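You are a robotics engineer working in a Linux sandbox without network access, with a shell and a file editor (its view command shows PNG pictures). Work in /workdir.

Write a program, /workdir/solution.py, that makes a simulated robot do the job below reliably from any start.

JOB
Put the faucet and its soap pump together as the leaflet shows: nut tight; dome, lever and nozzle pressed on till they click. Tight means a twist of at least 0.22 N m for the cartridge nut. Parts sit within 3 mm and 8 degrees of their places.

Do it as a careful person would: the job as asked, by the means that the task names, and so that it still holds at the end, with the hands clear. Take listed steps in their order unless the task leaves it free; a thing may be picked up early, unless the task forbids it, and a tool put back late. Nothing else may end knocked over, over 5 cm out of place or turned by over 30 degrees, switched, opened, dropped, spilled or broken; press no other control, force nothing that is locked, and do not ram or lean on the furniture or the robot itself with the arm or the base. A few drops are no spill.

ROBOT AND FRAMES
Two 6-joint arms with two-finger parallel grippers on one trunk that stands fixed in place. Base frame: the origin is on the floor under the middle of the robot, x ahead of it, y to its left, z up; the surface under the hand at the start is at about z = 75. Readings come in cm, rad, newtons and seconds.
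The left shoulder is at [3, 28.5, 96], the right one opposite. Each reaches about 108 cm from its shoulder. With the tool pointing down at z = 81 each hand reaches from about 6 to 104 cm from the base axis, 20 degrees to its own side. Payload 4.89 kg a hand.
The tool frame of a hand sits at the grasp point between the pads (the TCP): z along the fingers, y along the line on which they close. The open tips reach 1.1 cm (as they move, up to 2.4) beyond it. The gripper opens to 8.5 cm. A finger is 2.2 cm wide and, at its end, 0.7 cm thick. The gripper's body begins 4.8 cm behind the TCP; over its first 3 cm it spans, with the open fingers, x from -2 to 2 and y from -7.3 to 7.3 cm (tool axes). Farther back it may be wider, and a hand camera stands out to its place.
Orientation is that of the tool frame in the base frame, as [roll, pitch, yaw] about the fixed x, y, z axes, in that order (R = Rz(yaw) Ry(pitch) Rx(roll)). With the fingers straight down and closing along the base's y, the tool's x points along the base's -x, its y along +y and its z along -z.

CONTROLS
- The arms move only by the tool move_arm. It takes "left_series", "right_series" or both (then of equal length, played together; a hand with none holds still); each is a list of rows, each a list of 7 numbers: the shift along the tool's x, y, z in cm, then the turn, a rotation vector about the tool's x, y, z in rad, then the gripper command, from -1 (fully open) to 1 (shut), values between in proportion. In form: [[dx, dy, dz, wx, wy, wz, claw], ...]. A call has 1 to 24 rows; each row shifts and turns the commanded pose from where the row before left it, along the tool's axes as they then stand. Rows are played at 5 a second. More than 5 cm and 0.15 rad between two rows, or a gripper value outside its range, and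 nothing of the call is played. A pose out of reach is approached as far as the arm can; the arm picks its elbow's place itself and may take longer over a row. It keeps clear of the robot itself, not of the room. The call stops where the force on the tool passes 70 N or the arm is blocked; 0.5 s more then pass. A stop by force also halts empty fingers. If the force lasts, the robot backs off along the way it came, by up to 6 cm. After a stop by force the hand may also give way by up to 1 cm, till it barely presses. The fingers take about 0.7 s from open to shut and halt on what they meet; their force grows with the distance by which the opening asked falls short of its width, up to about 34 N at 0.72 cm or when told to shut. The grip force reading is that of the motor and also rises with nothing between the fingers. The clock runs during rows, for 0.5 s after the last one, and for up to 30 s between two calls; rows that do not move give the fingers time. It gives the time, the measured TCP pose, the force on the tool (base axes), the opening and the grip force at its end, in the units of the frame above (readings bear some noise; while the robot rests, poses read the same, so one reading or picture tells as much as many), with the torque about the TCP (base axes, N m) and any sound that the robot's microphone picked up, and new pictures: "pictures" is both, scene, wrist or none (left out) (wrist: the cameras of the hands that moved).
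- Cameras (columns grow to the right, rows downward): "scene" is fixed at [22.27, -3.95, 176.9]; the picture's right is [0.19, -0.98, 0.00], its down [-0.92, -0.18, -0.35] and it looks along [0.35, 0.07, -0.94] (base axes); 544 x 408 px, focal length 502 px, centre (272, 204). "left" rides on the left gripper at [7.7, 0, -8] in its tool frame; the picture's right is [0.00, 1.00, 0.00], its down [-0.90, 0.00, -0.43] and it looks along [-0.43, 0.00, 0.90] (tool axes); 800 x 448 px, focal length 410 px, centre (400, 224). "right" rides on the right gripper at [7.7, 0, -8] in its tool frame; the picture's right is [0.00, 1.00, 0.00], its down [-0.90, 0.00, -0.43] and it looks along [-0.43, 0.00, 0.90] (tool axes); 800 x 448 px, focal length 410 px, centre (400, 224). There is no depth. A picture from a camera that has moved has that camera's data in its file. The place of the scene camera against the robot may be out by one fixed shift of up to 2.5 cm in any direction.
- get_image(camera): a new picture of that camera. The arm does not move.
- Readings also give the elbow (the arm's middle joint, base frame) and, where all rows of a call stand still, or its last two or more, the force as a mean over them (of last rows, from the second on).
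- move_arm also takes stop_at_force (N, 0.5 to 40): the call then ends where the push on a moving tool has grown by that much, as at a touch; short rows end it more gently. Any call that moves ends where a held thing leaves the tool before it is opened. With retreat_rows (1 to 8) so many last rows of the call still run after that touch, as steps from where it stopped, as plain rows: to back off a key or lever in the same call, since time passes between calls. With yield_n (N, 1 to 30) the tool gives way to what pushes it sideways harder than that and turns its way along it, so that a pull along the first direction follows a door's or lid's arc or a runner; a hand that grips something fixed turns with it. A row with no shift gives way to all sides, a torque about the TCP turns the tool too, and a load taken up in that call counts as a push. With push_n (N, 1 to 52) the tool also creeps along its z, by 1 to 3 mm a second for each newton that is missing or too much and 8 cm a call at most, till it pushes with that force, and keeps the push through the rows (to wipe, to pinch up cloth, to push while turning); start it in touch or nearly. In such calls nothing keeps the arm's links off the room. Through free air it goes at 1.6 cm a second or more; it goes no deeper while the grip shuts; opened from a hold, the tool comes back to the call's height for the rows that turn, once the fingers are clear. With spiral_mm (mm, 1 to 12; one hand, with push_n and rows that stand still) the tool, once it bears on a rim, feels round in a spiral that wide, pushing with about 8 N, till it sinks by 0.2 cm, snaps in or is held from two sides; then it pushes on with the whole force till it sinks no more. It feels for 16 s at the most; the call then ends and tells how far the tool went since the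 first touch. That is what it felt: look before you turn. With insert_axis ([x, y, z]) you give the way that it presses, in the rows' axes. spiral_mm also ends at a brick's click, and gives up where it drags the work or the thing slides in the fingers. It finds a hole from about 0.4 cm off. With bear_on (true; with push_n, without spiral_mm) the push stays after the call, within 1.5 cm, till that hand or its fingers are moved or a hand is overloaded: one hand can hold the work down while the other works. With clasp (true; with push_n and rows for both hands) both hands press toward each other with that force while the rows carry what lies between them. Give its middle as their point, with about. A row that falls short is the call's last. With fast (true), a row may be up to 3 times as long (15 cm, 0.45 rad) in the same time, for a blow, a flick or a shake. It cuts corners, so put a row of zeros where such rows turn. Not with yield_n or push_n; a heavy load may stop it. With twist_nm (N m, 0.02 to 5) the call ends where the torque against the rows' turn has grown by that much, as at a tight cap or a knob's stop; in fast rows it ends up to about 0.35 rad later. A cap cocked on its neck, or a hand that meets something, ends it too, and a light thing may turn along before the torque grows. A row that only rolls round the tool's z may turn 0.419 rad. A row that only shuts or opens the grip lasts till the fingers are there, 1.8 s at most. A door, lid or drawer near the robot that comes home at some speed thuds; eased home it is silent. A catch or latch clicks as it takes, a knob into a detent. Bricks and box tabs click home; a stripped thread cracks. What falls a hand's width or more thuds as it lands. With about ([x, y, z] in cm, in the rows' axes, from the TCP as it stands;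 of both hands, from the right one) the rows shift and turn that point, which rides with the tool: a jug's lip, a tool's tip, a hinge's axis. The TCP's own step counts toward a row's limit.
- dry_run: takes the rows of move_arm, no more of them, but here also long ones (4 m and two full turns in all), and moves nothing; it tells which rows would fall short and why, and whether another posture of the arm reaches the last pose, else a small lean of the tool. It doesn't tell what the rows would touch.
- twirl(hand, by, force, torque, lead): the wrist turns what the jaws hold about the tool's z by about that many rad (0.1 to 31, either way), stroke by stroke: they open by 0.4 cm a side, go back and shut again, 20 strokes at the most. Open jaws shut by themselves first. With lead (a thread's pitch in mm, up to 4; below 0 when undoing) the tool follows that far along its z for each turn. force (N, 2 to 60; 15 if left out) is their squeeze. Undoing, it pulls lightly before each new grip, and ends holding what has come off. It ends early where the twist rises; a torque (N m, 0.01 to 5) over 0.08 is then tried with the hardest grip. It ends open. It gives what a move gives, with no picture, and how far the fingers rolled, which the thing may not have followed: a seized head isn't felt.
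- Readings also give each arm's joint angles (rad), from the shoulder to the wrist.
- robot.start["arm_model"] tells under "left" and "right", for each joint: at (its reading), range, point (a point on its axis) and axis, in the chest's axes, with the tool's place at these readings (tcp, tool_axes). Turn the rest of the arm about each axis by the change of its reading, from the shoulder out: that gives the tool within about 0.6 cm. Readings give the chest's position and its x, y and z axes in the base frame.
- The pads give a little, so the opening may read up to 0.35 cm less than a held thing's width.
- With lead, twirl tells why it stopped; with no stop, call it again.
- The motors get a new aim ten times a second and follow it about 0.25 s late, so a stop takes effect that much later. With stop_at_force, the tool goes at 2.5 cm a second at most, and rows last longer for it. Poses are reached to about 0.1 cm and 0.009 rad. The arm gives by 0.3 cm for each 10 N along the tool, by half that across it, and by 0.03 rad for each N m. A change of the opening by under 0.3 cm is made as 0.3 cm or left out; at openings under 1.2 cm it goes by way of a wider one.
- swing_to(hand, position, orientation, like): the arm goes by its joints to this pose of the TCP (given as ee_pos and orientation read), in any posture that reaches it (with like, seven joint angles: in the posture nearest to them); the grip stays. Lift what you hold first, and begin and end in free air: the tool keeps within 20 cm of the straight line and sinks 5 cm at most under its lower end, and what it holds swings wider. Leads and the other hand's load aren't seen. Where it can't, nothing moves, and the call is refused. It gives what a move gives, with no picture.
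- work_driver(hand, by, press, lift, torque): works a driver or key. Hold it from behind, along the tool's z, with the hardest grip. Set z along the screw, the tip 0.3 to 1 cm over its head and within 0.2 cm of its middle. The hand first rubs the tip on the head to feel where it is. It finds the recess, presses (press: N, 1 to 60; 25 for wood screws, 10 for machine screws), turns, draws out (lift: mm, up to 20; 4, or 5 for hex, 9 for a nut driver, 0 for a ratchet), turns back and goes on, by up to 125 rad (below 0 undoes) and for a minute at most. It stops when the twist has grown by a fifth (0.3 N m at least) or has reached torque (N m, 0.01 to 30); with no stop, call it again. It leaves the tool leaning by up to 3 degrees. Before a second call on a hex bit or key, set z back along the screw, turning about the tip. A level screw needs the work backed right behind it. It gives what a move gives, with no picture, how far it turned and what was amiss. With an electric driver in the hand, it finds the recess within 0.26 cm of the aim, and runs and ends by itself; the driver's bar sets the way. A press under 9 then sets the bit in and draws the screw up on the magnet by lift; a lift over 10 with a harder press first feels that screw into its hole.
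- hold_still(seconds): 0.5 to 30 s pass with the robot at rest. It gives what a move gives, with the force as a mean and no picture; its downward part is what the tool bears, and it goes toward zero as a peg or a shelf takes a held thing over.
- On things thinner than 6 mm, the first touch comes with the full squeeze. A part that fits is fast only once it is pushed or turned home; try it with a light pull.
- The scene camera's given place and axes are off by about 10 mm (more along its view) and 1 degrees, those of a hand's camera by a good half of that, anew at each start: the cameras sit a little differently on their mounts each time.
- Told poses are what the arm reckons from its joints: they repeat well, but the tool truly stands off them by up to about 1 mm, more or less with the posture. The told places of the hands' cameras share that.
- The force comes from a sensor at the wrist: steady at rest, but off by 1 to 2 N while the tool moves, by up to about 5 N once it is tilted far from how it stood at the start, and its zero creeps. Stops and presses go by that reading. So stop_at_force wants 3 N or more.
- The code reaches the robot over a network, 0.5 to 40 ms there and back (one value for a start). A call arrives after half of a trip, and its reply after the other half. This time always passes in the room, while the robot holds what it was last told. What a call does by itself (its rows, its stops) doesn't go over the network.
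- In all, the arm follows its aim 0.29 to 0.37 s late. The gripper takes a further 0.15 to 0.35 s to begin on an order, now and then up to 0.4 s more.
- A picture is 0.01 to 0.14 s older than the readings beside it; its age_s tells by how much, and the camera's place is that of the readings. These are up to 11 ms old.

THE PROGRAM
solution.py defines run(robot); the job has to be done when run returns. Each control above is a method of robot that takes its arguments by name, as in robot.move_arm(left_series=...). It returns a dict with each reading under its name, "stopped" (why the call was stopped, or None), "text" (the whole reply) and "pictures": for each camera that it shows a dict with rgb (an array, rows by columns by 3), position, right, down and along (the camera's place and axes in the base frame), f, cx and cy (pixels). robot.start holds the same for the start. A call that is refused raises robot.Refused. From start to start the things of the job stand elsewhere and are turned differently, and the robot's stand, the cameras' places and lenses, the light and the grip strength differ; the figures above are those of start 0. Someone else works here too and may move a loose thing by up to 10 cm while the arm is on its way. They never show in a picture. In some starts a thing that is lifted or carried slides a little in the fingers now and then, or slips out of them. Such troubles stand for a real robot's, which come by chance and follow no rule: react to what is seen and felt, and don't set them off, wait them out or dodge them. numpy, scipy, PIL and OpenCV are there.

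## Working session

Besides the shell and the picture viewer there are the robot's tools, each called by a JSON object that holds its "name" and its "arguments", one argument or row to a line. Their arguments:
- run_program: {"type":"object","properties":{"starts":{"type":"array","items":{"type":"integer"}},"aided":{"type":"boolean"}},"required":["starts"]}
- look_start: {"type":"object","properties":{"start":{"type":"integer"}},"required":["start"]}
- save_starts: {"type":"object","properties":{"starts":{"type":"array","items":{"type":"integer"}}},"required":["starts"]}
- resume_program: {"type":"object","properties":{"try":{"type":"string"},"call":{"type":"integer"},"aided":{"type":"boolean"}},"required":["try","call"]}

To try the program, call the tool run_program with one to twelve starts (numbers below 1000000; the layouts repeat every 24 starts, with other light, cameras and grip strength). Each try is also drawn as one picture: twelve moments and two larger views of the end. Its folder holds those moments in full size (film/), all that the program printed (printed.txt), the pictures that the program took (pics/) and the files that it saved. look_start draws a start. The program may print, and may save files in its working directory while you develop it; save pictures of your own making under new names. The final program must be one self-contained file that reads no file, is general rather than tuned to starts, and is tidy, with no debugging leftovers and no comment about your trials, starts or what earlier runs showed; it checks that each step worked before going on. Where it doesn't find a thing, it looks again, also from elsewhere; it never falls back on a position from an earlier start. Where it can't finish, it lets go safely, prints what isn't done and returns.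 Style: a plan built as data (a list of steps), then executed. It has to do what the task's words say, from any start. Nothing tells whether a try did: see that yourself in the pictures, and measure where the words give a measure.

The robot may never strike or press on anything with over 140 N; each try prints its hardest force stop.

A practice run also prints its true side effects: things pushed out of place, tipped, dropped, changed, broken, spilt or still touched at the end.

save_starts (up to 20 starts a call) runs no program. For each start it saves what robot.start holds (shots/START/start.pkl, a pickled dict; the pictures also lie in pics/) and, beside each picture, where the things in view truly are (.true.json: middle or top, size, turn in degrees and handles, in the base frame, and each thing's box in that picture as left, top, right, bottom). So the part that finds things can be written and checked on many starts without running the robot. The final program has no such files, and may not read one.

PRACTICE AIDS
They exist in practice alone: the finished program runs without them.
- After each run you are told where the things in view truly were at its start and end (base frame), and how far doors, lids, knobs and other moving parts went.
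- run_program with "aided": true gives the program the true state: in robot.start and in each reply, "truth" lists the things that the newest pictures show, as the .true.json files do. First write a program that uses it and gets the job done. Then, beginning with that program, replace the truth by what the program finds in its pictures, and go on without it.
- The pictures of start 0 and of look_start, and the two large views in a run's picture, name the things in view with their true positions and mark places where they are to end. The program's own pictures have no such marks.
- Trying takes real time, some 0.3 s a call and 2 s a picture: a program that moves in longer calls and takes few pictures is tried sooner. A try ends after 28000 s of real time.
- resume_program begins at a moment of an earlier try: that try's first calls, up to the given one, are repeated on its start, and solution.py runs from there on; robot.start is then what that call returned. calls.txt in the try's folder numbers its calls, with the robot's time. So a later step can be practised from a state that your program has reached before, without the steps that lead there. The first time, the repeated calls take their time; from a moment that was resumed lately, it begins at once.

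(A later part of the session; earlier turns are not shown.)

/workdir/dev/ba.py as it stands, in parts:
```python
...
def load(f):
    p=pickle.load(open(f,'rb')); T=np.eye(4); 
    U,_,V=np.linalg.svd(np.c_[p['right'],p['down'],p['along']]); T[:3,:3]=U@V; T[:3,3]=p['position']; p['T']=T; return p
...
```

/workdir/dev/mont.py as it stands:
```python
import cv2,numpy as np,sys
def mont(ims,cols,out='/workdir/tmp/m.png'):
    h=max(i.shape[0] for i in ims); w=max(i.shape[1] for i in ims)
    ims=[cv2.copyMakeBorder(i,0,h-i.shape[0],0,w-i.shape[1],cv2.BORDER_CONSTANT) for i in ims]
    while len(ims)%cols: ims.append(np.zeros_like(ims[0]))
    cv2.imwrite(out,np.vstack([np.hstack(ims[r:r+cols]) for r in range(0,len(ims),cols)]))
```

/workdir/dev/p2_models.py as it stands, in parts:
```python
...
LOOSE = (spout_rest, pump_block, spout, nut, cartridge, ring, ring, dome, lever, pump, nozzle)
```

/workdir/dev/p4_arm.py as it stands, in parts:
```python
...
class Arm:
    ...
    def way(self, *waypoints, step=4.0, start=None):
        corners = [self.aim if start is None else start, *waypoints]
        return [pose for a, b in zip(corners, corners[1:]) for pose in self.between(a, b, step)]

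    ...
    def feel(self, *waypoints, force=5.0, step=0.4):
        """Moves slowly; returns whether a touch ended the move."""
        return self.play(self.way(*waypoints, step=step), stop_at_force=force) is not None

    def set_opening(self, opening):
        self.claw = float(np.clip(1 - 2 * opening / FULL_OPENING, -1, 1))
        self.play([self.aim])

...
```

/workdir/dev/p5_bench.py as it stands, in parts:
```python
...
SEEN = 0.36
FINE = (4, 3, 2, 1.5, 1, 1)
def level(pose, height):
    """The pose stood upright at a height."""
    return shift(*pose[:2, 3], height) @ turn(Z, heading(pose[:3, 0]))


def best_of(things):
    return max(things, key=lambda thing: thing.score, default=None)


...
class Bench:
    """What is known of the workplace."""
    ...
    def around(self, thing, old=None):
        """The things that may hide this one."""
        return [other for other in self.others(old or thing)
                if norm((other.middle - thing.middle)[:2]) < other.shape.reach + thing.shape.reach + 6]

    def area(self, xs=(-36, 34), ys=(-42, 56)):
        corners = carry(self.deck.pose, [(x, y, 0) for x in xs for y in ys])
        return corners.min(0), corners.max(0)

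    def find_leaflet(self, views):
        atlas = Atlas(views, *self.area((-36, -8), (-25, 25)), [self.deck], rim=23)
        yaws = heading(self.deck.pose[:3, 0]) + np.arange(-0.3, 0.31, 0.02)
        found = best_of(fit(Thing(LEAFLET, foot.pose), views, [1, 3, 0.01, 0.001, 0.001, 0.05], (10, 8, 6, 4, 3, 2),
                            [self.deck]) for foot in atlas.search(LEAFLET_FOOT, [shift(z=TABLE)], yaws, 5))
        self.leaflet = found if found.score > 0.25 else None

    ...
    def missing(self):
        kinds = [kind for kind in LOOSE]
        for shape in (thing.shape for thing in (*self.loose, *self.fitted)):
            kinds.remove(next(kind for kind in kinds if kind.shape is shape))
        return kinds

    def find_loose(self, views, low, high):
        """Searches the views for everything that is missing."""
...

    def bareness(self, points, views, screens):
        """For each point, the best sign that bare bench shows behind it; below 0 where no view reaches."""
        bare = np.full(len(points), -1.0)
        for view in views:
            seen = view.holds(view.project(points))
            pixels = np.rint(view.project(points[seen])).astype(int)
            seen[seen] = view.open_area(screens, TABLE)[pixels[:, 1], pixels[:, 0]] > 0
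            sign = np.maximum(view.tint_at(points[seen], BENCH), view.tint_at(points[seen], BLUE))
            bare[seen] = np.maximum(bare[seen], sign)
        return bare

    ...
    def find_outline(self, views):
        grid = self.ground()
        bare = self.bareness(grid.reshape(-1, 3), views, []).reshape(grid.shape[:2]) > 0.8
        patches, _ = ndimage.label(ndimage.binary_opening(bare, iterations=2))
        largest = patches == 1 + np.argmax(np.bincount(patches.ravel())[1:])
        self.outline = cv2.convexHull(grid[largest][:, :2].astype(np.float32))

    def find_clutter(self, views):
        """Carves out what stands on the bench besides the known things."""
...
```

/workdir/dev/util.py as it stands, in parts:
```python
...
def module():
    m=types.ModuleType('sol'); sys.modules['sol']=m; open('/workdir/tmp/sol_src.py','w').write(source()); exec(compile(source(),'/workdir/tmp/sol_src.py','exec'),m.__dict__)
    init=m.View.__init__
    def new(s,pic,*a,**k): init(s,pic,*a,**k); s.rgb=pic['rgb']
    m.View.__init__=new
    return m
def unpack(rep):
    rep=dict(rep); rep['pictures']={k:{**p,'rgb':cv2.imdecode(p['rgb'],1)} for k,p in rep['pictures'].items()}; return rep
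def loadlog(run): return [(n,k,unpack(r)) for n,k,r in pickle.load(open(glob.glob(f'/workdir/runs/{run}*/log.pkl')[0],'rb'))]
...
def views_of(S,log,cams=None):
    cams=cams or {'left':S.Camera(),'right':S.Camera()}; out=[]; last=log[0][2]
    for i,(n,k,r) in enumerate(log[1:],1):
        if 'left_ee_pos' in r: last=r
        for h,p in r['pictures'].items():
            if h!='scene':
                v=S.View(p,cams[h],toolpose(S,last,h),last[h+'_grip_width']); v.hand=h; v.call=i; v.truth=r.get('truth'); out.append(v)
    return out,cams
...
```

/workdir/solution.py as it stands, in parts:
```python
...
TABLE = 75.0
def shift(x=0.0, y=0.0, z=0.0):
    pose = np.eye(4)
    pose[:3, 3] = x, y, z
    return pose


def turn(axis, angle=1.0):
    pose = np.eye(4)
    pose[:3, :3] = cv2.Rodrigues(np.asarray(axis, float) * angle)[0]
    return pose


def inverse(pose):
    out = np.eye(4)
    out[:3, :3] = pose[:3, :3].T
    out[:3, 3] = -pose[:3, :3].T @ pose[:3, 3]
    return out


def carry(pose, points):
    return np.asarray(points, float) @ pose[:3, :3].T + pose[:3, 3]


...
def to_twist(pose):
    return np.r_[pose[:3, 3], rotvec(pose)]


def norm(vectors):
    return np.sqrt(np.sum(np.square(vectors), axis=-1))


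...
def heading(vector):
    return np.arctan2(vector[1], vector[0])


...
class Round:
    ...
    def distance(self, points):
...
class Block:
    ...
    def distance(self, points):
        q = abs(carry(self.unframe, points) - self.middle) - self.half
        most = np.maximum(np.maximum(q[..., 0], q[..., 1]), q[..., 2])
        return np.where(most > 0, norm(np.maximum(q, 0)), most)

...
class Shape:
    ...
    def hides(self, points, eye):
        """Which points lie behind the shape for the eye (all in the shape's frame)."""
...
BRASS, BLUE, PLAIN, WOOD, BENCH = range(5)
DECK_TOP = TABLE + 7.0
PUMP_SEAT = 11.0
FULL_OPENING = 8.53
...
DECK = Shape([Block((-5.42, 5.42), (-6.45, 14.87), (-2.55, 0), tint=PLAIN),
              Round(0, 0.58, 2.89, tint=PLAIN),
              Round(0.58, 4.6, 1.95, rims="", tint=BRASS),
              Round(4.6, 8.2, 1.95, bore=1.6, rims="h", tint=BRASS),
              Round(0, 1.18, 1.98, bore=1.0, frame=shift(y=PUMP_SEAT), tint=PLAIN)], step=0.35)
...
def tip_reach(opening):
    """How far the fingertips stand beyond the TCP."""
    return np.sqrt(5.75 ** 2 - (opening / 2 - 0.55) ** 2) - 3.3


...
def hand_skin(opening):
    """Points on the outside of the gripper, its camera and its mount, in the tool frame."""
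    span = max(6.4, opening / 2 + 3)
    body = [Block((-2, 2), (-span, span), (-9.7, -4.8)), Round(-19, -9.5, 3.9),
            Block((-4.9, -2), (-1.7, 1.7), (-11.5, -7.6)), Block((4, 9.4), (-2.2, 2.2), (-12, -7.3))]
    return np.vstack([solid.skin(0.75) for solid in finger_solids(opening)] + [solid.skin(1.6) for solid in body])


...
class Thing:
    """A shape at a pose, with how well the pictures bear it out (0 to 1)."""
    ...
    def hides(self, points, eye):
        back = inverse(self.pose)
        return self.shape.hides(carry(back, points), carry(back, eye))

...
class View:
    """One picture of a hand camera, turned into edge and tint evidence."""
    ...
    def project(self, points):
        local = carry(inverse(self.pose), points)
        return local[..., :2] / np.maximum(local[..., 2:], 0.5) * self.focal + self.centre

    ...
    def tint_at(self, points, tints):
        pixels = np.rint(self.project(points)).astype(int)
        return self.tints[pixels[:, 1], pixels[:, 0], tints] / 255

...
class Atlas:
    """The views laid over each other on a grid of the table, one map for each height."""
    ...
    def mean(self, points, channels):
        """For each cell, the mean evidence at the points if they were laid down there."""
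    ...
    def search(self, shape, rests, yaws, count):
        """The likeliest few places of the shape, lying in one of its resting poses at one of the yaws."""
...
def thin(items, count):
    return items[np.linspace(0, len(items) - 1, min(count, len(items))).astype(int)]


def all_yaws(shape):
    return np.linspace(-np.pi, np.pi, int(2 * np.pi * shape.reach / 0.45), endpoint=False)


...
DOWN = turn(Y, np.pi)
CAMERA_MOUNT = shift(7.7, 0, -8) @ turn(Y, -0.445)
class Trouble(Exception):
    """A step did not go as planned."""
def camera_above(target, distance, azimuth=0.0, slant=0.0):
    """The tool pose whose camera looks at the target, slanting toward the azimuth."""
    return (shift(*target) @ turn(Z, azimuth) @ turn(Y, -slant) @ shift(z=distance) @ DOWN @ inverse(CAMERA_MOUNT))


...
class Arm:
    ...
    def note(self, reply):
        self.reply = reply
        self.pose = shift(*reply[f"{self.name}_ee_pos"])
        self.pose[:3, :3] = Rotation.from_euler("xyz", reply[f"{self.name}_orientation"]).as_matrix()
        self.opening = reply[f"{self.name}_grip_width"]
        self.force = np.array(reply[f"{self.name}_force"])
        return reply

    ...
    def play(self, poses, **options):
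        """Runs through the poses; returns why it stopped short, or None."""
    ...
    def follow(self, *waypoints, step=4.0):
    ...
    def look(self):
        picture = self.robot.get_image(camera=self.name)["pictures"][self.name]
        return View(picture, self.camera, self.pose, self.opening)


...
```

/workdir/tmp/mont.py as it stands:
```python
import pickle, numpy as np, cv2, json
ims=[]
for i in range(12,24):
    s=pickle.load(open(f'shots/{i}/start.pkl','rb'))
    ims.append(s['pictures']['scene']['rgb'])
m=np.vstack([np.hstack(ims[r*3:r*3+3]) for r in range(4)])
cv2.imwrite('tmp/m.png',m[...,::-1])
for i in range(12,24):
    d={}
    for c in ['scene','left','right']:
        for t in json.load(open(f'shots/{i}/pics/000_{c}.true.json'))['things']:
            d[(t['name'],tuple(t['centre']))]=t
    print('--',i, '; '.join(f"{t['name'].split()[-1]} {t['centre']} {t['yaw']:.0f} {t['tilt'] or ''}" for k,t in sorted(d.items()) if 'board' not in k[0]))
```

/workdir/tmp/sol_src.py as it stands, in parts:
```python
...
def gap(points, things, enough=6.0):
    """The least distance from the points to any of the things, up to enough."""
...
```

View /workdir/tmp/m.png

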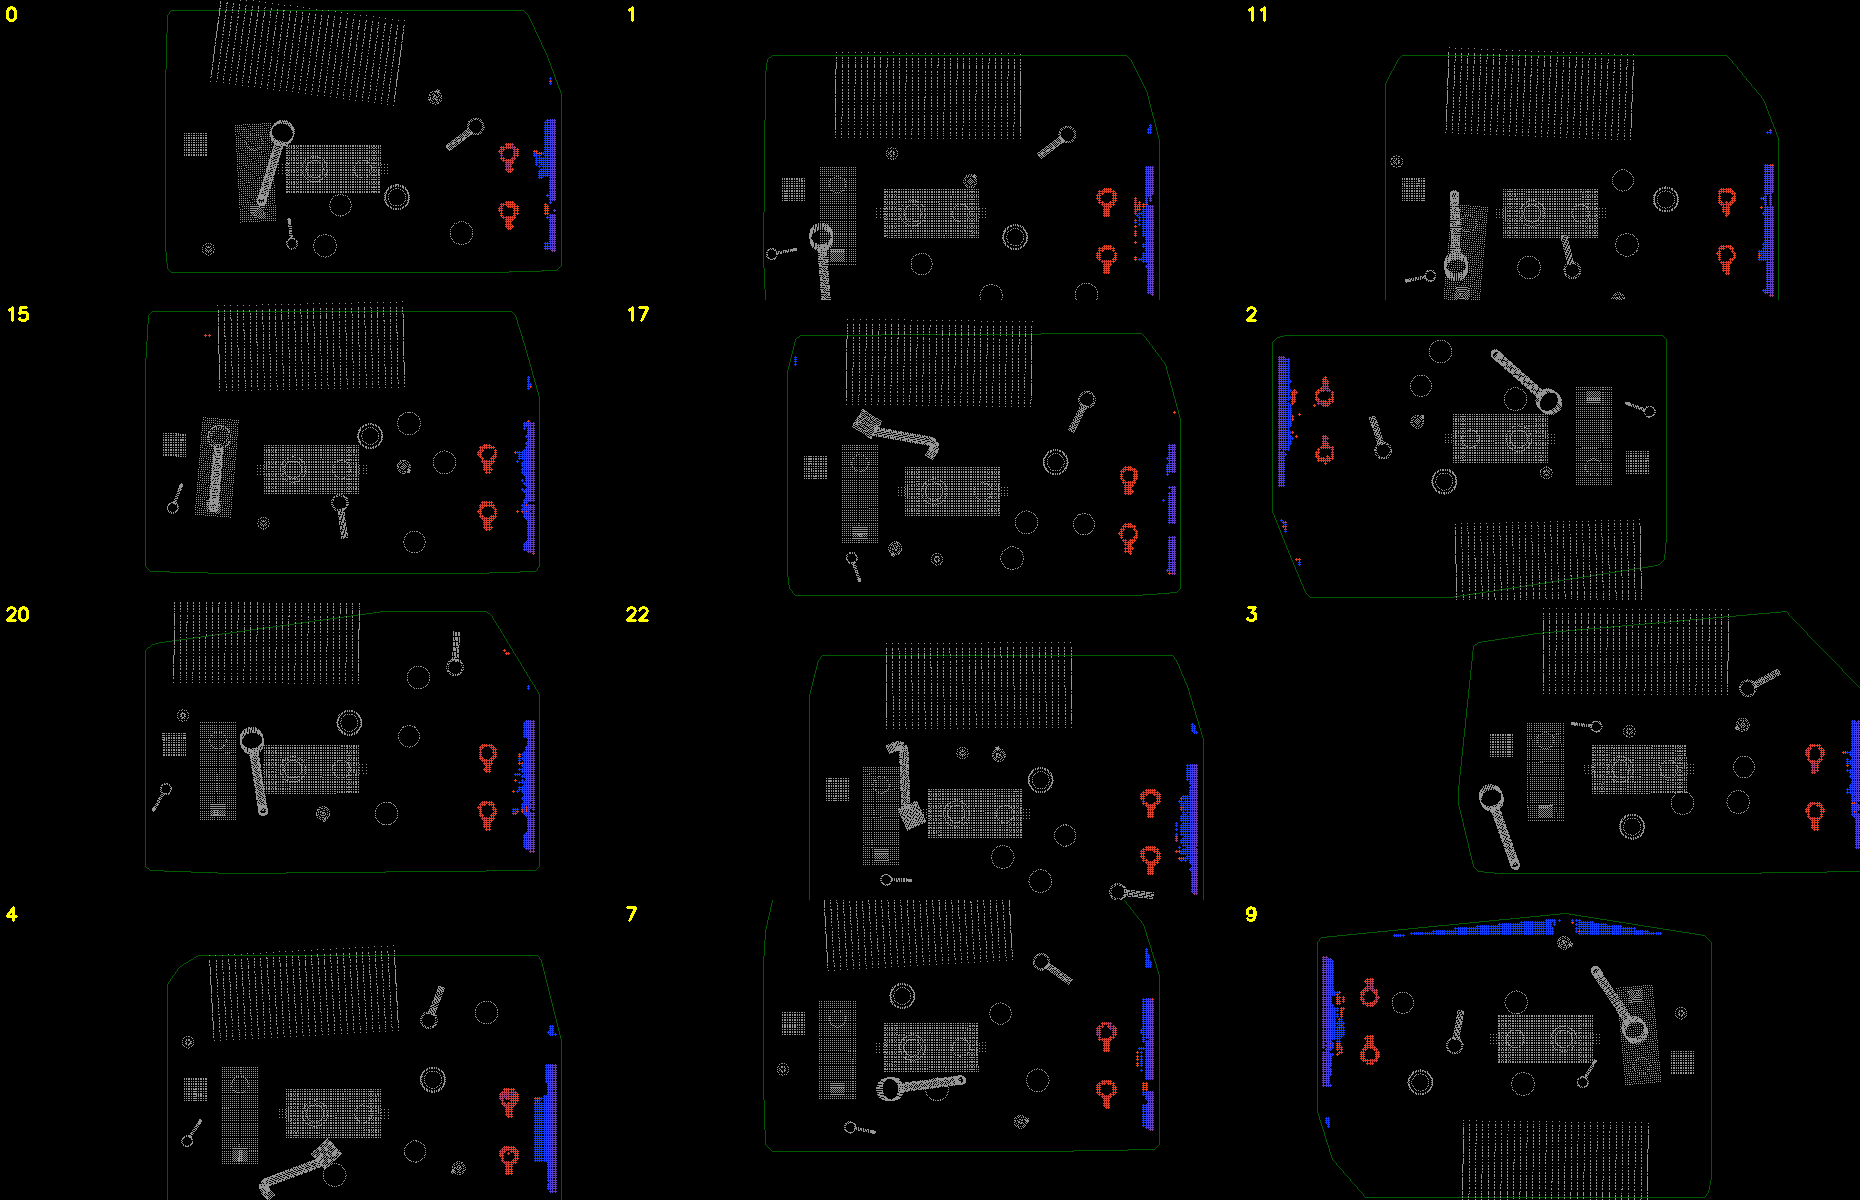

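```bash
cd /workdir; python - <<'E'
s=open('dev/p5_bench.py').read()
s=s.replace('''    def bareness(self, points, views, screens):''','''    def bareness(self, points, views, screens, tints=(BENCH, BLUE)):''')
s=s.replace('''np.maximum(view.tint_at(points[seen], BENCH), view.tint_at(points[seen], BLUE))''','''np.max([view.tint_at(points[seen], tint) for tint in tints], axis=0)''')
s=s.replace('''views, []).reshape(grid.shape[:2]) > 0.8
        patches, _ = ndimage.label(ndimage.binary_opening(bare, iterations=2))
        largest = patches == 1 + np.argmax(np.bincount(patches.ravel())[1:])
        self.outline = cv2.convexHull(grid[largest][:, :2].astype(np.float32))''','''views, [], [BENCH]).reshape(grid.shape[:2]) > 0.8
        patches, _ = ndimage.label(ndimage.binary_opening(bare, iterations=2))
        large = (patches > 0) & (np.bincount(patches.ravel())[patches] > 400)
        self.outline = cv2.convexHull(grid[large][:, :2].astype(np.float32))''')
s=s.replace("kinds = [kind for kind in LOOSE]","kinds = list(LOOSE)")
open('dev/p5_bench.py','w').write(s)
E
cat > dev/p6_planner.py <<'E'


# ------------------------------------------------------------------------------------- planning

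APPROACH = 7.0
SPINS = np.arange(24) * np.pi / 12


@dataclass(eq=False)
class Grasp:
    """One way to take a thing and to bring it to its goal."""
    arm: Arm
    thing: Thing
    grip: Grip
    hold: np.ndarray        # the tool's pose in the thing's frame
    opening: float
    goal: np.ndarray = None
    slide: np.ndarray = None
    cost: float = 0.0


def crowding(clearance):
    return 3 * np.exp(min((0.2 - clearance) / 0.25, 6))


def hand_at(tool, opening):
    return carry(tool, hand_skin(round(opening, 1)))


def link_points(links):
    return [(np.linspace(a, b, 2 + int(norm(b - a) / 4)), radius) for a, b, radius in links]


class Planner:
    def __init__(self, bench, arms):
        self.bench, self.arms = bench, arms

    def arm_clearance(self, arm, tool):
        """How far the arm's links stay from the fixed things; None where the pose is out of reach."""
        posture = arm.posture(tool)
        if posture:
            fixed = self.bench.fixed
            return min(min(gap(points, fixed, 12), points[:, 2].min() - TABLE) - radius
                       for points, radius in link_points(posture[0]))
        return None

    def clutter_gap(self, points):
        low = points[points[:, 2] < TABLE + 14]
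        if self.bench.clutter is None or not len(low):
            return 3.0
        return min(self.bench.clutter.query(low, distance_upper_bound=3.4)[0].min() - 0.4, 3.0)

    def hand_cost(self, tool, opening, others):
        """How crowded it is for the hand at the pose and on its straight way there."""
        points = np.vstack([hand_at(tool @ shift(z=-back), opening) for back in (0, 2.5, APPROACH)])
        return crowding(gap(points, others, 2)) + min(crowding(self.clutter_gap(points)), 8)

    def reach_cost(self, arm, tool):
        clearances = [self.arm_clearance(arm, tool @ shift(z=-back)) for back in (0, APPROACH)]
        if None in clearances:
            return np.inf
        roll = abs(arm.posture(tool)[1])
        return crowding(min(clearances) - 1.5) + 0.1 * roll + 2 * max(0, roll - 2.5) + 0.02 * norm(tool[:2, 3] - arm.base[:2])

    def holds(self, thing, kind):
        """The ways to put the pads on the thing, each with the cost of being awkward."""
        for grip in kind.grips:
            spins = SPINS + (0 if kind.keyed else -heading(thing.pose[:3, 0]))
            for spin, pitch, spare in itertools.product(spins, grip.pitches, (1.4, 0.7)):
                hold = grip.frame @ turn(Z, spin) @ DOWN @ turn(Y, pitch) @ shift(z=grip.reach - tip_reach(grip.width))
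                tool = thing.pose @ hold
                if tool[2, 2] > -0.55 or hand_at(tool, grip.width)[:, 2].min() < TABLE + 0.1:
                    continue
                cost = grip.penalty + 4 * np.arccos(-hold[2, 2]) * (not grip.penalty) + 1.5 * (spare < 1)
                cost += 1.5 * np.arccos(-tool[2, 2]) + kind.keyed * 1.2 * (1 - hold[0, 0])
                yield cost, grip, hold, grip.width + spare

    def place(self, arm, hold, opening, goals):
        """The best of the goals (pairs of cost and pose) for a thing that is held so."""
        best, others = (np.inf, None), self.bench.others()
        for cost, goal in sorted(((cost + self.reach_cost(arm, goal @ hold), goal) for cost, goal in goals),
                                 key=lambda option: option[0]):
            if cost >= best[0]:
                break
            cost += self.hand_cost(goal @ hold @ shift(z=-1.0), opening, others)
            best = min(best, (cost, goal), key=lambda option: option[0])
        return best

    def way_out(self, grasp):
        """The cost of the best sideways shift after which the thing lifts clear, and that shift."""
        others, skin = self.bench.others(grasp.thing), grasp.thing.skin
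        hand = hand_at(grasp.thing.pose @ grasp.hold, grasp.grip.width)
        snug = min(gap(skin, others, 1), 0.25)
        best = np.inf, np.zeros(3)
        for length, angle in [(0, 0), *itertools.product((0.7, 1.5, 2.5, 4, 6), SPINS[::2])]:
            if 0.4 * length >= best[0]:
                break
            slide = length * turn(Z, angle)[:3, 0]
            shifts = [slide * share + 0.3 * Z for share in (0.3, 0.6, 1) if length] + [slide + z * Z for z in range(1, 10)]
            cost = 0.4 * length + crowding(gap(np.vstack([skin + s for s in shifts]), others, 2) + 0.25 - snug)
            if cost < best[0]:
                cost += crowding(gap(np.vstack([hand + s for s in shifts[::2]]), others, 2) + 0.3)
                best = min(best, (cost, slide), key=lambda option: option[0])
        return best

    def hidden_share(self, thing, tool):
        eye, skin = (tool @ shift(z=-APPROACH) @ CAMERA_MOUNT)[:3, 3], thin(thing.skin, 30)
        return np.any([other.hides(skin, eye) for other in self.bench.around(thing)] + [skin[:, 0] > np.inf], axis=0).mean()

    def choose(self, things, kind, goals):
        """The cheapest way to take one of the things and bring it to one of the goals."""
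        best = None
        options = [(*option, thing) for thing in things for option in self.holds(thing, kind)]
        for awkward, grip, hold, opening, thing in sorted(options, key=lambda option: option[0]):
            tool, bar = thing.pose @ hold, best.cost if best else 60
            reach = {arm: awkward + self.reach_cost(arm, tool) for arm in self.arms}
            if min(reach.values()) + 1 >= bar or thing.shape.distance(hand_at(hold, opening)).min() < 0.15:
                continue
            crowd = self.hand_cost(tool, opening, self.bench.others(thing))
            for arm in self.arms:
                grasp = Grasp(arm, thing, grip, hold, opening, cost=reach[arm] + crowd)
                if grasp.cost + 1 < bar:
                    cost, grasp.goal = self.place(arm, hold, grip.width + 0.8, goals)
                    grasp.cost += cost + 3 * self.hidden_share(thing, tool)
                if grasp.goal is not None and grasp.cost < bar:
                    cost, grasp.slide = self.way_out(grasp)
                    grasp.cost += cost
                    if grasp.cost < bar:
                        best, bar = grasp, grasp.cost
        return best

    def route(self, arm, goal):
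        """Waypoints up, across and down to the goal, no higher than it takes to pass over everything."""
        start, others = arm.aim, self.bench.others()
        body = hand_skin(round(arm.opening, 1))
        if arm.load:
            body = np.vstack([body, arm.load.skin])
        best = -np.inf, None
        for height in np.arange(max(start[2, 3], goal[2, 3]), 122, 1.5):
            high = [shift(z=height - pose[2, 3]) @ pose for pose in (start, goal)]
            across = arm.way(high[1], start=high[0], step=2.0)
            links = [self.arm_clearance(arm, pose) for pose in (high[0], *across[::2], high[1])]
            if None in links:
                continue
            points = np.vstack([carry(pose, body) for pose in across])
            ends = min(gap(carry(pose, body), others, 1.5) for pose in (start, goal))
            spare = min(gap(points, others, 1.5) - max(ends - 0.1, 0.3), self.clutter_gap(points) - 0.5, min(links) - 1.0)
            best = max(best, (spare, [*high, goal]), key=lambda option: option[0])
            if spare >= 0:
                break
        if best[0] < -1.0:
            raise Trouble(f"no clear way for the {arm.name} arm")
        return best[1]
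E
cat > dev/p7_fitter.py <<'E'


# --------------------------------------------------------------------------------------- skills

class Fitter:
    def __init__(self, robot):
        self.robot = robot
        self.arms = [Arm(robot, "right"), Arm(robot, "left")]
        self.bench = self.planner = None
        self.views = []

    # ---- looking around

    def park(self, arm):
        home = camera_above((50, arm.side * 42, TABLE), 46, arm.side * np.pi / 2)
        if norm(arm.aim[:3, 3] - home[:3, 3]) < 1:
            return
        if self.bench and self.bench.leaflet:
            arm.follow(*self.planner.route(arm, home))
        else:
            arm.follow(shift(z=max(0, 106 - arm.aim[2, 3])) @ arm.aim, home)

    def move(self, arm, goal):
        for other in self.arms:
            if other is not arm:
                self.park(other)
        arm.follow(*self.planner.route(arm, goal))

    def overview(self, arm, spot):
        """A look straight down from high above the spot, or from as near to it as the arm reaches."""
        spot = np.array([*spot[:2], TABLE])
        for _ in range(20):
            pose = camera_above(spot, 43, arm.side * np.pi / 2)
            if arm.posture(pose):
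                return pose
            spot[:2] += 0.04 * (np.array([50, arm.side * 20]) - spot[:2])
        raise Trouble("no place to look from")

    def find_deck(self):
        right, left = self.arms
        for arm, spot in ((right, (66, -3)), (right, (60, -28)), (left, (60, 25)), (right, (82, -3)), (right, (45, -3))):
            self.park(left if arm is right else right)
            arm.follow(shift(z=max(0, 106 - arm.aim[2, 3])) @ arm.aim, self.overview(arm, spot))
            view = arm.look()
            atlas = Atlas([view], np.subtract(spot, (28, 22)), np.add(spot, (28, 22)))
            deck = best_of(fit(place, [view], [1, 1, 1, 0.02, 0.02, 0.1], (6, 5, *FINE[:4]))
                           for place in atlas.search(DECK, [shift(z=DECK_TOP)], all_yaws(DECK), 3))
            if deck.score > 0.52:
                self.bench = Bench(Thing(DECK, level(deck.pose, DECK_TOP)))
                self.planner = Planner(self.bench, self.arms)
                self.views.append(view)
                return
        raise Trouble("the deck was not found")

    def calibrate(self, arm, widths):
        deck = self.bench.deck
        views = [view for view in self.views if view.camera is arm.camera and view.holds(view.project(deck.middle), 60)]
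        deck = fit(deck, views, [1, 1, 0.03, 0.002, 0.002, 0.1], widths, camera=arm.camera)
        if deck.score < 0.5:
            raise Trouble(f"the {arm.name} camera could not be calibrated")
        self.bench.deck = Thing(DECK, level(deck.pose, DECK_TOP))

    def sweep(self, arm):
        """Looks down on this arm's half of the bench."""
        spots = sorted((carry(self.bench.deck.pose, (x, y, 0)) for x in (-12, 12) for y in (-22, -2, 18, 38)),
                       key=lambda spot: -arm.side * round(spot[1], -1))[:4]
        for spot in reversed(spots):
            arm.follow(self.overview(arm, spot))
            self.views.append(arm.look())

    def survey(self):
        self.find_deck()
        for arm, other in (self.arms, self.arms[::-1]):
            self.park(other)
            middle = carry(self.bench.deck.pose, (0, 4, 0))
            for side in (-1.1, 0, 1.1):
                poses = (camera_above(middle, 33 / np.cos(slant), heading(middle - arm.base) + side * share, slant)
                         for share, slant in ((1, 0.445), (0.8, 0.55), (0.6, 0.65), (0.4, 0.75)))
                pose = next((pose for pose in poses if arm.posture(pose)), None)
                if pose is not None:
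                    arm.follow(pose)
                    self.views.append(arm.look())
            self.sweep(arm)
            self.calibrate(arm, (14, 12, 10, 8, 6, 5, *FINE))
        self.bench.find_leaflet(self.views)
        self.bench.find_outline(self.views)
        for arm in self.arms[::-1]:
            over = carry(self.bench.deck.pose, (0, 0, 14))
            for side in (-0.8, 0.8):
                self.move(arm, shift(*over) @ turn(Z, heading(over - arm.base) + side) @ DOWN)
                self.views.append(arm.look())
            self.calibrate(arm, (6, 5, *FINE))
        self.bench.find_loose(self.views, *self.bench.area())
        self.bench.find_clutter(self.views)

    # ---- taking a part

    def goals(self, step):
        seat = self.bench.deck.pose @ step.seat
        if not step.kind.keyed:
            return [(0.0, seat @ turn(Z, spin)) for spin in SPINS[::2]]
        if step.kind is spout:
            return [(0.0, seat)] + [(3 + abs(spin), seat @ turn(Z, spin)) for spin in (0.4, -0.4, 0.8, -0.8, 1.2, -1.2)]
        return [(0.0, seat)]

    def fetch(self, step):
        bench = self.bench
        for _ in range(4):
            things = [thing for thing, kind in bench.loose.items() if kind is step.kind]
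            grasp = self.planner.choose(things, step.kind, self.goals(step))
            if grasp is None:
                raise Trouble(f"no way to take the {step.kind.name}")
            arm, old = grasp.arm, grasp.thing
            arm.claw = 1 - 2 * grasp.opening / FULL_OPENING
            self.move(arm, old.pose @ grasp.hold @ shift(z=-APPROACH))
            view = arm.look()
            thing = fit(old, [view], step.kind.slack, (8, 6, 5, *FINE), bench.around(old))
            if thing.score < SEEN:
                raise Trouble(f"the {step.kind.name} is gone")
            tool = thing.pose @ grasp.hold
            arm.follow(tool @ shift(z=-APPROACH), tool @ shift(z=-APPROACH + 0.5))
            if arm.feel(tool, tool):
                raise Trouble(f"the fingers met something on their way to the {step.kind.name}")
            arm.set_opening(0)
            if abs(arm.opening - grasp.grip.width) > 0.6:
                raise Trouble(f"the fingers missed the {step.kind.name}")
            del bench.loose[old]
            arm.load = Thing(thing.shape, inverse(grasp.hold))
            arm.follow(shift(z=0.3) @ tool, shift(*grasp.slide + 0.3 * Z) @ tool, shift(*grasp.slide + 3 * Z) @ tool, step=1.0)
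            return grasp

    def measure_load(self, arm, view):
        held = Thing(arm.load.shape, view.tool @ arm.load.pose)
        held = fit(held, [view], [0.3, 0.1, 0.2, 0.02, 0.06, 0.06], (10, 8, 6, 5, *FINE), axes=view.tool)
        arm.load = Thing(held.shape, inverse(view.tool) @ held.pose, held.score)
        return held

    def line_up(self, grasp, step):
        """Brings the held part right above its seat; returns the tool's pose for the part seated."""
        arm, bench = grasp.arm, self.bench
        rise = shift(z=step.entry + 0.8 - step.seat[2, 3])
        self.move(arm, rise @ grasp.goal @ inverse(arm.load.pose))
        for _ in range(3):
            view = arm.look()
            held = self.measure_load(arm, view)
            deck = fit(bench.deck, [view], [0.2, 0.2, 0.05, 0.002, 0.002, 0.005], (5, *FINE), [held, *bench.fitted])
            seated = deck.pose @ inverse(bench.deck.pose) @ grasp.goal @ inverse(arm.load.pose)
            error = to_twist(inverse(arm.pose) @ rise @ seated)
            arm.follow(rise @ seated)
            if norm(error[:3]) < 0.25 and norm(error[3:]) < 0.04:
                break
        return seated

    def let_go(self, grasp, step):
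        arm = grasp.arm
        arm.set_opening(grasp.grip.width + 0.9)
        arm.load = None
        back = arm.aim @ shift(z=-(step.entry - step.seat[2, 3]) - 4)
        arm.follow(back, step=1.5)
        view = arm.look()
        thing = fit(Thing(step.kind.shape, grasp.goal), [view], [0.2, 0.2, 0.3, 0.02, 0.02, 0.1], (8, 6, *FINE), self.bench.fixed)
        self.bench.fitted.append(thing)

    def slip_on(self, step):
        grasp = self.fetch(step)
        arm = grasp.arm
        seated = self.line_up(grasp, step)
        arm.feel(shift(z=step.short) @ seated, step=0.3)
        if step.push:
            arm.play([arm.aim] * 10, push_n=step.push)
        if step.kind is nut:
            for _ in range(3):
                arm.note(self.robot.twirl(hand=arm.name, by=20.0, torque=0.3, lead=1.5, force=25))
                arm.aim = arm.pose
                if arm.reply["stopped"]:
                    break
        self.let_go(grasp, step)
E
cat > dev/p8_plan.py <<'E'


# ----------------------------------------------------------------------------------------- plan

@dataclass(frozen=True, eq=False)
class Step:
    title: str
    kind: Kind
    seat: np.ndarray        # where the part ends, in the deck's frame
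    entry: float            # the height over the deck from which it goes straight down
    short: float = -0.3
    push: float = 0.0


PLAN = [
    Step("lower bearing ring over the body", ring, shift(z=0.6), 8.2, short=1.0),
    Step("spout over the body", spout, shift(z=1.4), 8.2),
    Step("upper bearing ring over the body", ring, shift(z=5.9), 8.2),
    Step("cartridge into the body", cartridge, shift(z=4.65), 8.2),
    Step("cartridge nut", nut, shift(z=6.8), 11.2),
    Step("dome", dome, shift(z=6.8), 11.2, push=30),
    Step("lever", lever, shift(z=9.7), 11.2, push=30),
    Step("soap pump", pump, shift(0, PUMP_SEAT, -1.82), 1.2, push=15),
    Step("nozzle", nozzle, shift(0, PUMP_SEAT, 2.55), 4.1, push=30),
]


def run(robot):
    fitter = Fitter(robot)
    fitter.survey()
    for step in PLAN:
        fitter.slip_on(step)
    for arm in fitter.arms:
        fitter.park(arm)
E
cat > dev/rec.py <<'E'


# ---- development wrapper: records every call and every fit
import pickle as _pickle, time as _time, traceback as _tb
_LOG=[]; _FITS=[]; _OUT=open('dev.txt','w')
def _say(*a):
    print(f'[{len(_LOG)-1}]',*a,file=_OUT); _OUT.flush()
np.set_printoptions(precision=2,suppress=True,linewidth=200)
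class _Rec:
    def __init__(s,robot): s._r=robot; s.start=robot.start; s.Refused=robot.Refused; _LOG.append(('start',{},s._pack(robot.start)))
    def _pack(s,rep):
        rep=dict(rep); rep['pictures']={k:{**p,'rgb':cv2.imencode('.png',p['rgb'])[1]} for k,p in (rep.get('pictures') or {}).items()}; return rep
    def __getattr__(s,name):
        def call(**k):
            rep=getattr(s._r,name)(**k); _LOG.append((name,k,s._pack(rep)))
            h=k.get('hand') or ('left' if 'left_series' in k else 'right')
            opts={a:b for a,b in k.items() if 'series' not in a and a!='pictures'}
            extra=[l for l in rep['text'].split('\n') if not l.startswith(('left_','right_','chest','time_s','left joints','right joints','truth'))]
            rows=k.get(h+'_series',[])
            if name!='get_image' and (opts or extra or (len(rows)==1)):
                _say(name,h[0],len(rows),opts,'pos',rep[h+'_ee_pos'],'F',rep[h+'_force'],'w',rep[h+'_grip_width'],rep[h+'_finger_force'],' / '.join(extra).replace("the force on the tool changed by as much as was asked; the commanded pose now lies on the row's line, as far along as the tool got",'touch'))
            return rep
        return call
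_SHAPES={id(v):k for k,v in list(globals().items()) if isinstance(v,Shape)}
_vinit=View.__init__
def _vnew(s,pic,*a,**k): _vinit(s,pic,*a,**k); s.call=len(_LOG)-1
View.__init__=_vnew
_fit=fit
def fit(thing,views,slack,widths,screens=(),axes=None,camera=None):
    out=_fit(thing,views,slack,widths,screens,axes,camera)
    if len(views)==1 and _LOG and views[0].call==len(_LOG)-1 and _STATE.get('busy'):
        n=_SHAPES.get(id(thing.shape)); d=to_twist(inverse(thing.pose)@out.pose)
        _say('  fit',n,round(out.score,2),'moved',d[:3],np.degrees(d[3:]).round(1),'in deck',to_twist(inverse(_STATE['fitter'].bench.deck.pose)@out.pose)[:3])
        _FITS.append(dict(call=views[0].call,shape=n,pose=out.pose,score=out.score,corr=views[0].camera.correction,screens=[(_SHAPES.get(id(t.shape)),t.pose) for t in screens]))
    return out
_STATE={}
_choose=Planner.choose
def _c(s,things,kind,goals,*a,**k):
    t=_time.process_time(); g=_choose(s,things,kind,goals,*a,**k); _STATE['busy']=True
    if g: _say('CHOOSE',kind.name,g.arm.name,'cost',round(g.cost,1),'at',g.thing.pose[:3,3],'open',round(g.opening-g.grip.width,1),'tilt',np.degrees(np.arccos(-g.hold[2,2])).round(),'spin',np.degrees(heading(g.hold[:3,0])).round(),'slide',g.slide[:2],'cpu',round(_time.process_time()-t,1))
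    return g
Planner.choose=_c
_finit=Fitter.__init__
def _fi(s,*a): _finit(s,*a); _STATE['fitter']=s
Fitter.__init__=_fi
_tinit=Trouble.__init__
def _ti(s,*a): _tinit(s,*a); _say('TROUBLE',*a)
Trouble.__init__=_ti
_run=run
def run(robot):
    rec=_Rec(robot)
    try: _run(rec)
    except Exception: _say(_tb.format_exc()); print(_tb.format_exc()[-400:])
    finally:
        _pickle.dump(_LOG,open('log.pkl','wb')); _pickle.dump(_FITS,open('fits.pkl','wb'))
E
cat > build.sh <<'E'
#!/bin/sh
# dev build: ./build.sh ; final build: ./build.sh final
cd /workdir; if [ "$1" = final ]; then cat dev/p[0-9]_*.py > solution.py; else cat dev/p[0-9]_*.py dev/rec.py > solution.py; fi; python -m py_compile solution.py
E
chmod +x build.sh; ./build.sh
cat > dev/t10.py <<'E'
from util import *
S=module()
class R: pass
for st in map(int,sys.argv[1:]):
    d=pickle.load(open(f'/workdir/tmp/bench_{st}.pkl','rb')); r=R(); r.start=pickle.load(open(f'/workdir/shots/{st}/start.pkl','rb'))
    F=S.Fitter(r); b=F.bench=S.Bench(S.Thing(S.DECK,d['deck'])); b.leaflet=S.Thing(S.LEAFLET,d['leaflet']); b.outline=d['outline']; b.clutter=S.cKDTree(d['clutter'])
    K={k.name:k for k in S.LOOSE}; b.loose={S.Thing(K[n].shape,p):K[n] for n,p in d['loose']}; F.planner=S.Planner(b,F.arms); out=[]
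    for step in S.PLAN:
        t=time.time(); g=F.planner.choose([t for t,k in b.loose.items() if k is step.kind],step.kind,F.goals(step))
        if g is None: out.append(step.kind.name+' NONE'); th=[t for t,k in b.loose.items() if k is step.kind][0]
        else:
            th=g.thing
            out.append(f"{step.kind.name[-5:]}:{g.arm.name[0]}{g.cost:.0f}"+(f" t{np.degrees(np.arccos(-g.hold[2,2])):.0f}" if g.hold[2,2]>-.99 else '')+(f" s{np.degrees(S.heading(g.hold[:3,0])):.0f}" if step.kind.keyed and g.hold[0,0]<.9 else '')+(' narrow' if g.opening-g.grip.width<1 else '')+(f' slide{S.norm(g.slide):.1f}' if g.slide.any() else '')+(f' [{time.time()-t:.0f}s]' if time.time()-t>3 else ''))
        del b.loose[th]; b.fitted.append(S.Thing(step.kind.shape,b.deck.pose@step.seat))
    print(st,' | '.join(out))
E
(python dev/t10.py 0 1 2 3 4 7 > tmp/a.txt 2>&1 &  python dev/t10.py 9 11 15 17 20 22 > tmp/b.txt 2>&1; wait); cat tmp/a.txt tmp/b.txt
```

```text
0  ring:r4 [6s] | spout:l8 slide1.5 [6s] |  ring:r4 | ridge:r3 | cartridge nut NONE | dome:r3 | lever:r3 |  pump:l3 | ozzle:r5 t15 slide0.7
1  ring:r3 [5s] | spout:l3 |  ring:r2 | ridge:l5 s45 slide0.7 | cartridge nut NONE | dome:r3 | lever:r3 |  pump:l3 [3s] | ozzle:l3
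2  ring:l4 [5s] | spout:l6 s-45 slide0.7 | bearing ring NONE | ridge:l4 | e nut:l3 | dome:l3 | lever:l3 s30 |  pump:l3 | ozzle:r5 t15
3  ring:r3 [4s] | spout:r3 |  ring:r5 t15 slide1.5 [4s] | ridge:r3 | e nut:r3 | dome:r14 t15 slide2.5 [3s] | lever:r3 |  pump:r4 | ozzle:r5 s-45
4  ring:r4 [6s] | spout:l11 t81 s155 |  ring:r4 t15 [6s] | ridge:r2 | e nut:r2 | dome:r3 | lever:r3 s-30 |  pump:l3 | ozzle:l3
7  ring:r4 [7s] | spout:l7 t15 s-135 [4s] |  ring:r15 t15 slide1.5 [3s] | ridge:r3 | e nut:r3 | dome:l4 | lever:r3 |  pump:l3 | ozzle:l3
9  ring:l4 [4s] | spout:r5 s-45 |  ring:l5 slide0.7 | ridge:l32 t45 s60 slide4.0 | e nut:l3 | dome:l3 | lever:l4 s45 |  pump:r3 | ozzle:r6 slide0.7
11  ring:l3 [5s] | spout:l4 s30 |  ring:r3 | ridge:r2 | e nut:r3 | dome:r3 | lever:l5 slide4.0 [7s] |  pump:l3 | ozzle:l2
15  ring:r4 [4s] | spout:l3 |  ring:r4 | ridge:r3 | e nut:r3 | dome:r4 slide0.7 | lever:r5 t15 slide0.7 |  pump:l3 | ozzle:l3
17  ring:r3 [4s] | spout:l10 t68 s-157 |  ring:r4 | ridge:l3 | e nut:r3 | dome:r3 | lever:r3 |  pump:r10 t45 slide2.5 [17s] | ozzle:l3
20  ring:r4 [5s] | spout:l6 t15 slide0.7 [7s] |  ring:r3 | ridge:r4 s60 | e nut:r3 | dome:r3 | lever:r4 s45 |  pump:l3 | ozzle:l3
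22  ring:r3 [3s] | spout:r18 t68 s157 |  ring:r3 | ridge:r3 s45 | e nut:r2 | dome:r3 | lever:r2 |  pump:r3 | ozzle:r3 s-45
```

{"name": "run_program", "arguments": {
  "starts": [15],
  "aided": true
}}

```text
start 15: the program ran to its end; ended at 396 s after 128 calls; force stops 0; side effects: none; picture: runs/010_start15/film.png
truly, at the start (base frame, cm): bearing ring middle [68.1, -30.9, 75.4], turned -69.0 degrees; bearing ring middle [77.0, -22.8, 75.4], turned 50.0 degrees; swivel spout middle [66.6, 20.9, 80.4], turned -95.0 degrees; faucet cartridge middle [67.0, -21.8, 78.2], turned -40.0 degrees; soap pump middle [54.2, 10.2, 77.9], turned -143.0 degrees; cartridge nut middle [50.0, -24.0, 75.9], turned -64.0 degrees; dome cover middle [74.2, -14.0, 76.3], turned -17.0 degrees; faucet lever middle [55.8, -7.6, 76.9], turned -82.0 degrees; pump nozzle middle [59.9, 30.0, 76.2], turned 69.0 degrees; kick board clip middle [55.8, -40.5, 75.7], turned -90.0 degrees; kick board clip middle [68.8, -40.5, 75.7], turned -90.0 degrees; oak kick board middle [63.0, -49.9, 80.4], turned -180.0 degrees; spout rest middle [66.9, 20.8, 77.5], turned -95.0 degrees
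truly, at the end (base frame, cm): bearing ring middle [66.5, 3.5, 83.2], turned -38.0 degrees; bearing ring middle [66.5, 3.5, 88.7], turned 79.0 degrees; swivel spout middle [59.1, 3.5, 87.6], turned -90.0 degrees; faucet cartridge middle [66.2, 3.5, 90.2], turned -90.0 degrees; soap pump middle [54.2, 10.2, 77.9], turned -143.0 degrees; dome cover middle [66.5, 3.5, 90.4], turned -106.0 degrees; faucet lever middle [55.8, -7.6, 76.9], turned -82.0 degrees; pump nozzle middle [59.9, 30.0, 76.2], turned 69.0 degrees; spout rest middle [66.9, 20.8, 77.5], turned -95.0 degrees; faucet leaflet middle [94.1, -0.5, 88.3], turned -89.0 degrees; pump block middle [72.0, 30.5, 76.0], turned -90.0 degrees
n(step)
    ~~~~~~~~~~~~~~^^^^^^
  File "solution.py", line 1202, in slip_on
    self.let_go(grasp, step)
    ~~~~~~~~~~~^^^^^^^^^^^^^
  File "solution.py", line 1184, in let_go
    arm.follow(back, step=1.5)
    ~~~~~~~~~~^^^^^^^^^^^^^^^^
  File "solution.py", line 727, in follow
    raise Trouble(f"the {self.name} arm stopped: {stopped}")
<run_path>.Trouble: the right arm stopped: it fell short
```

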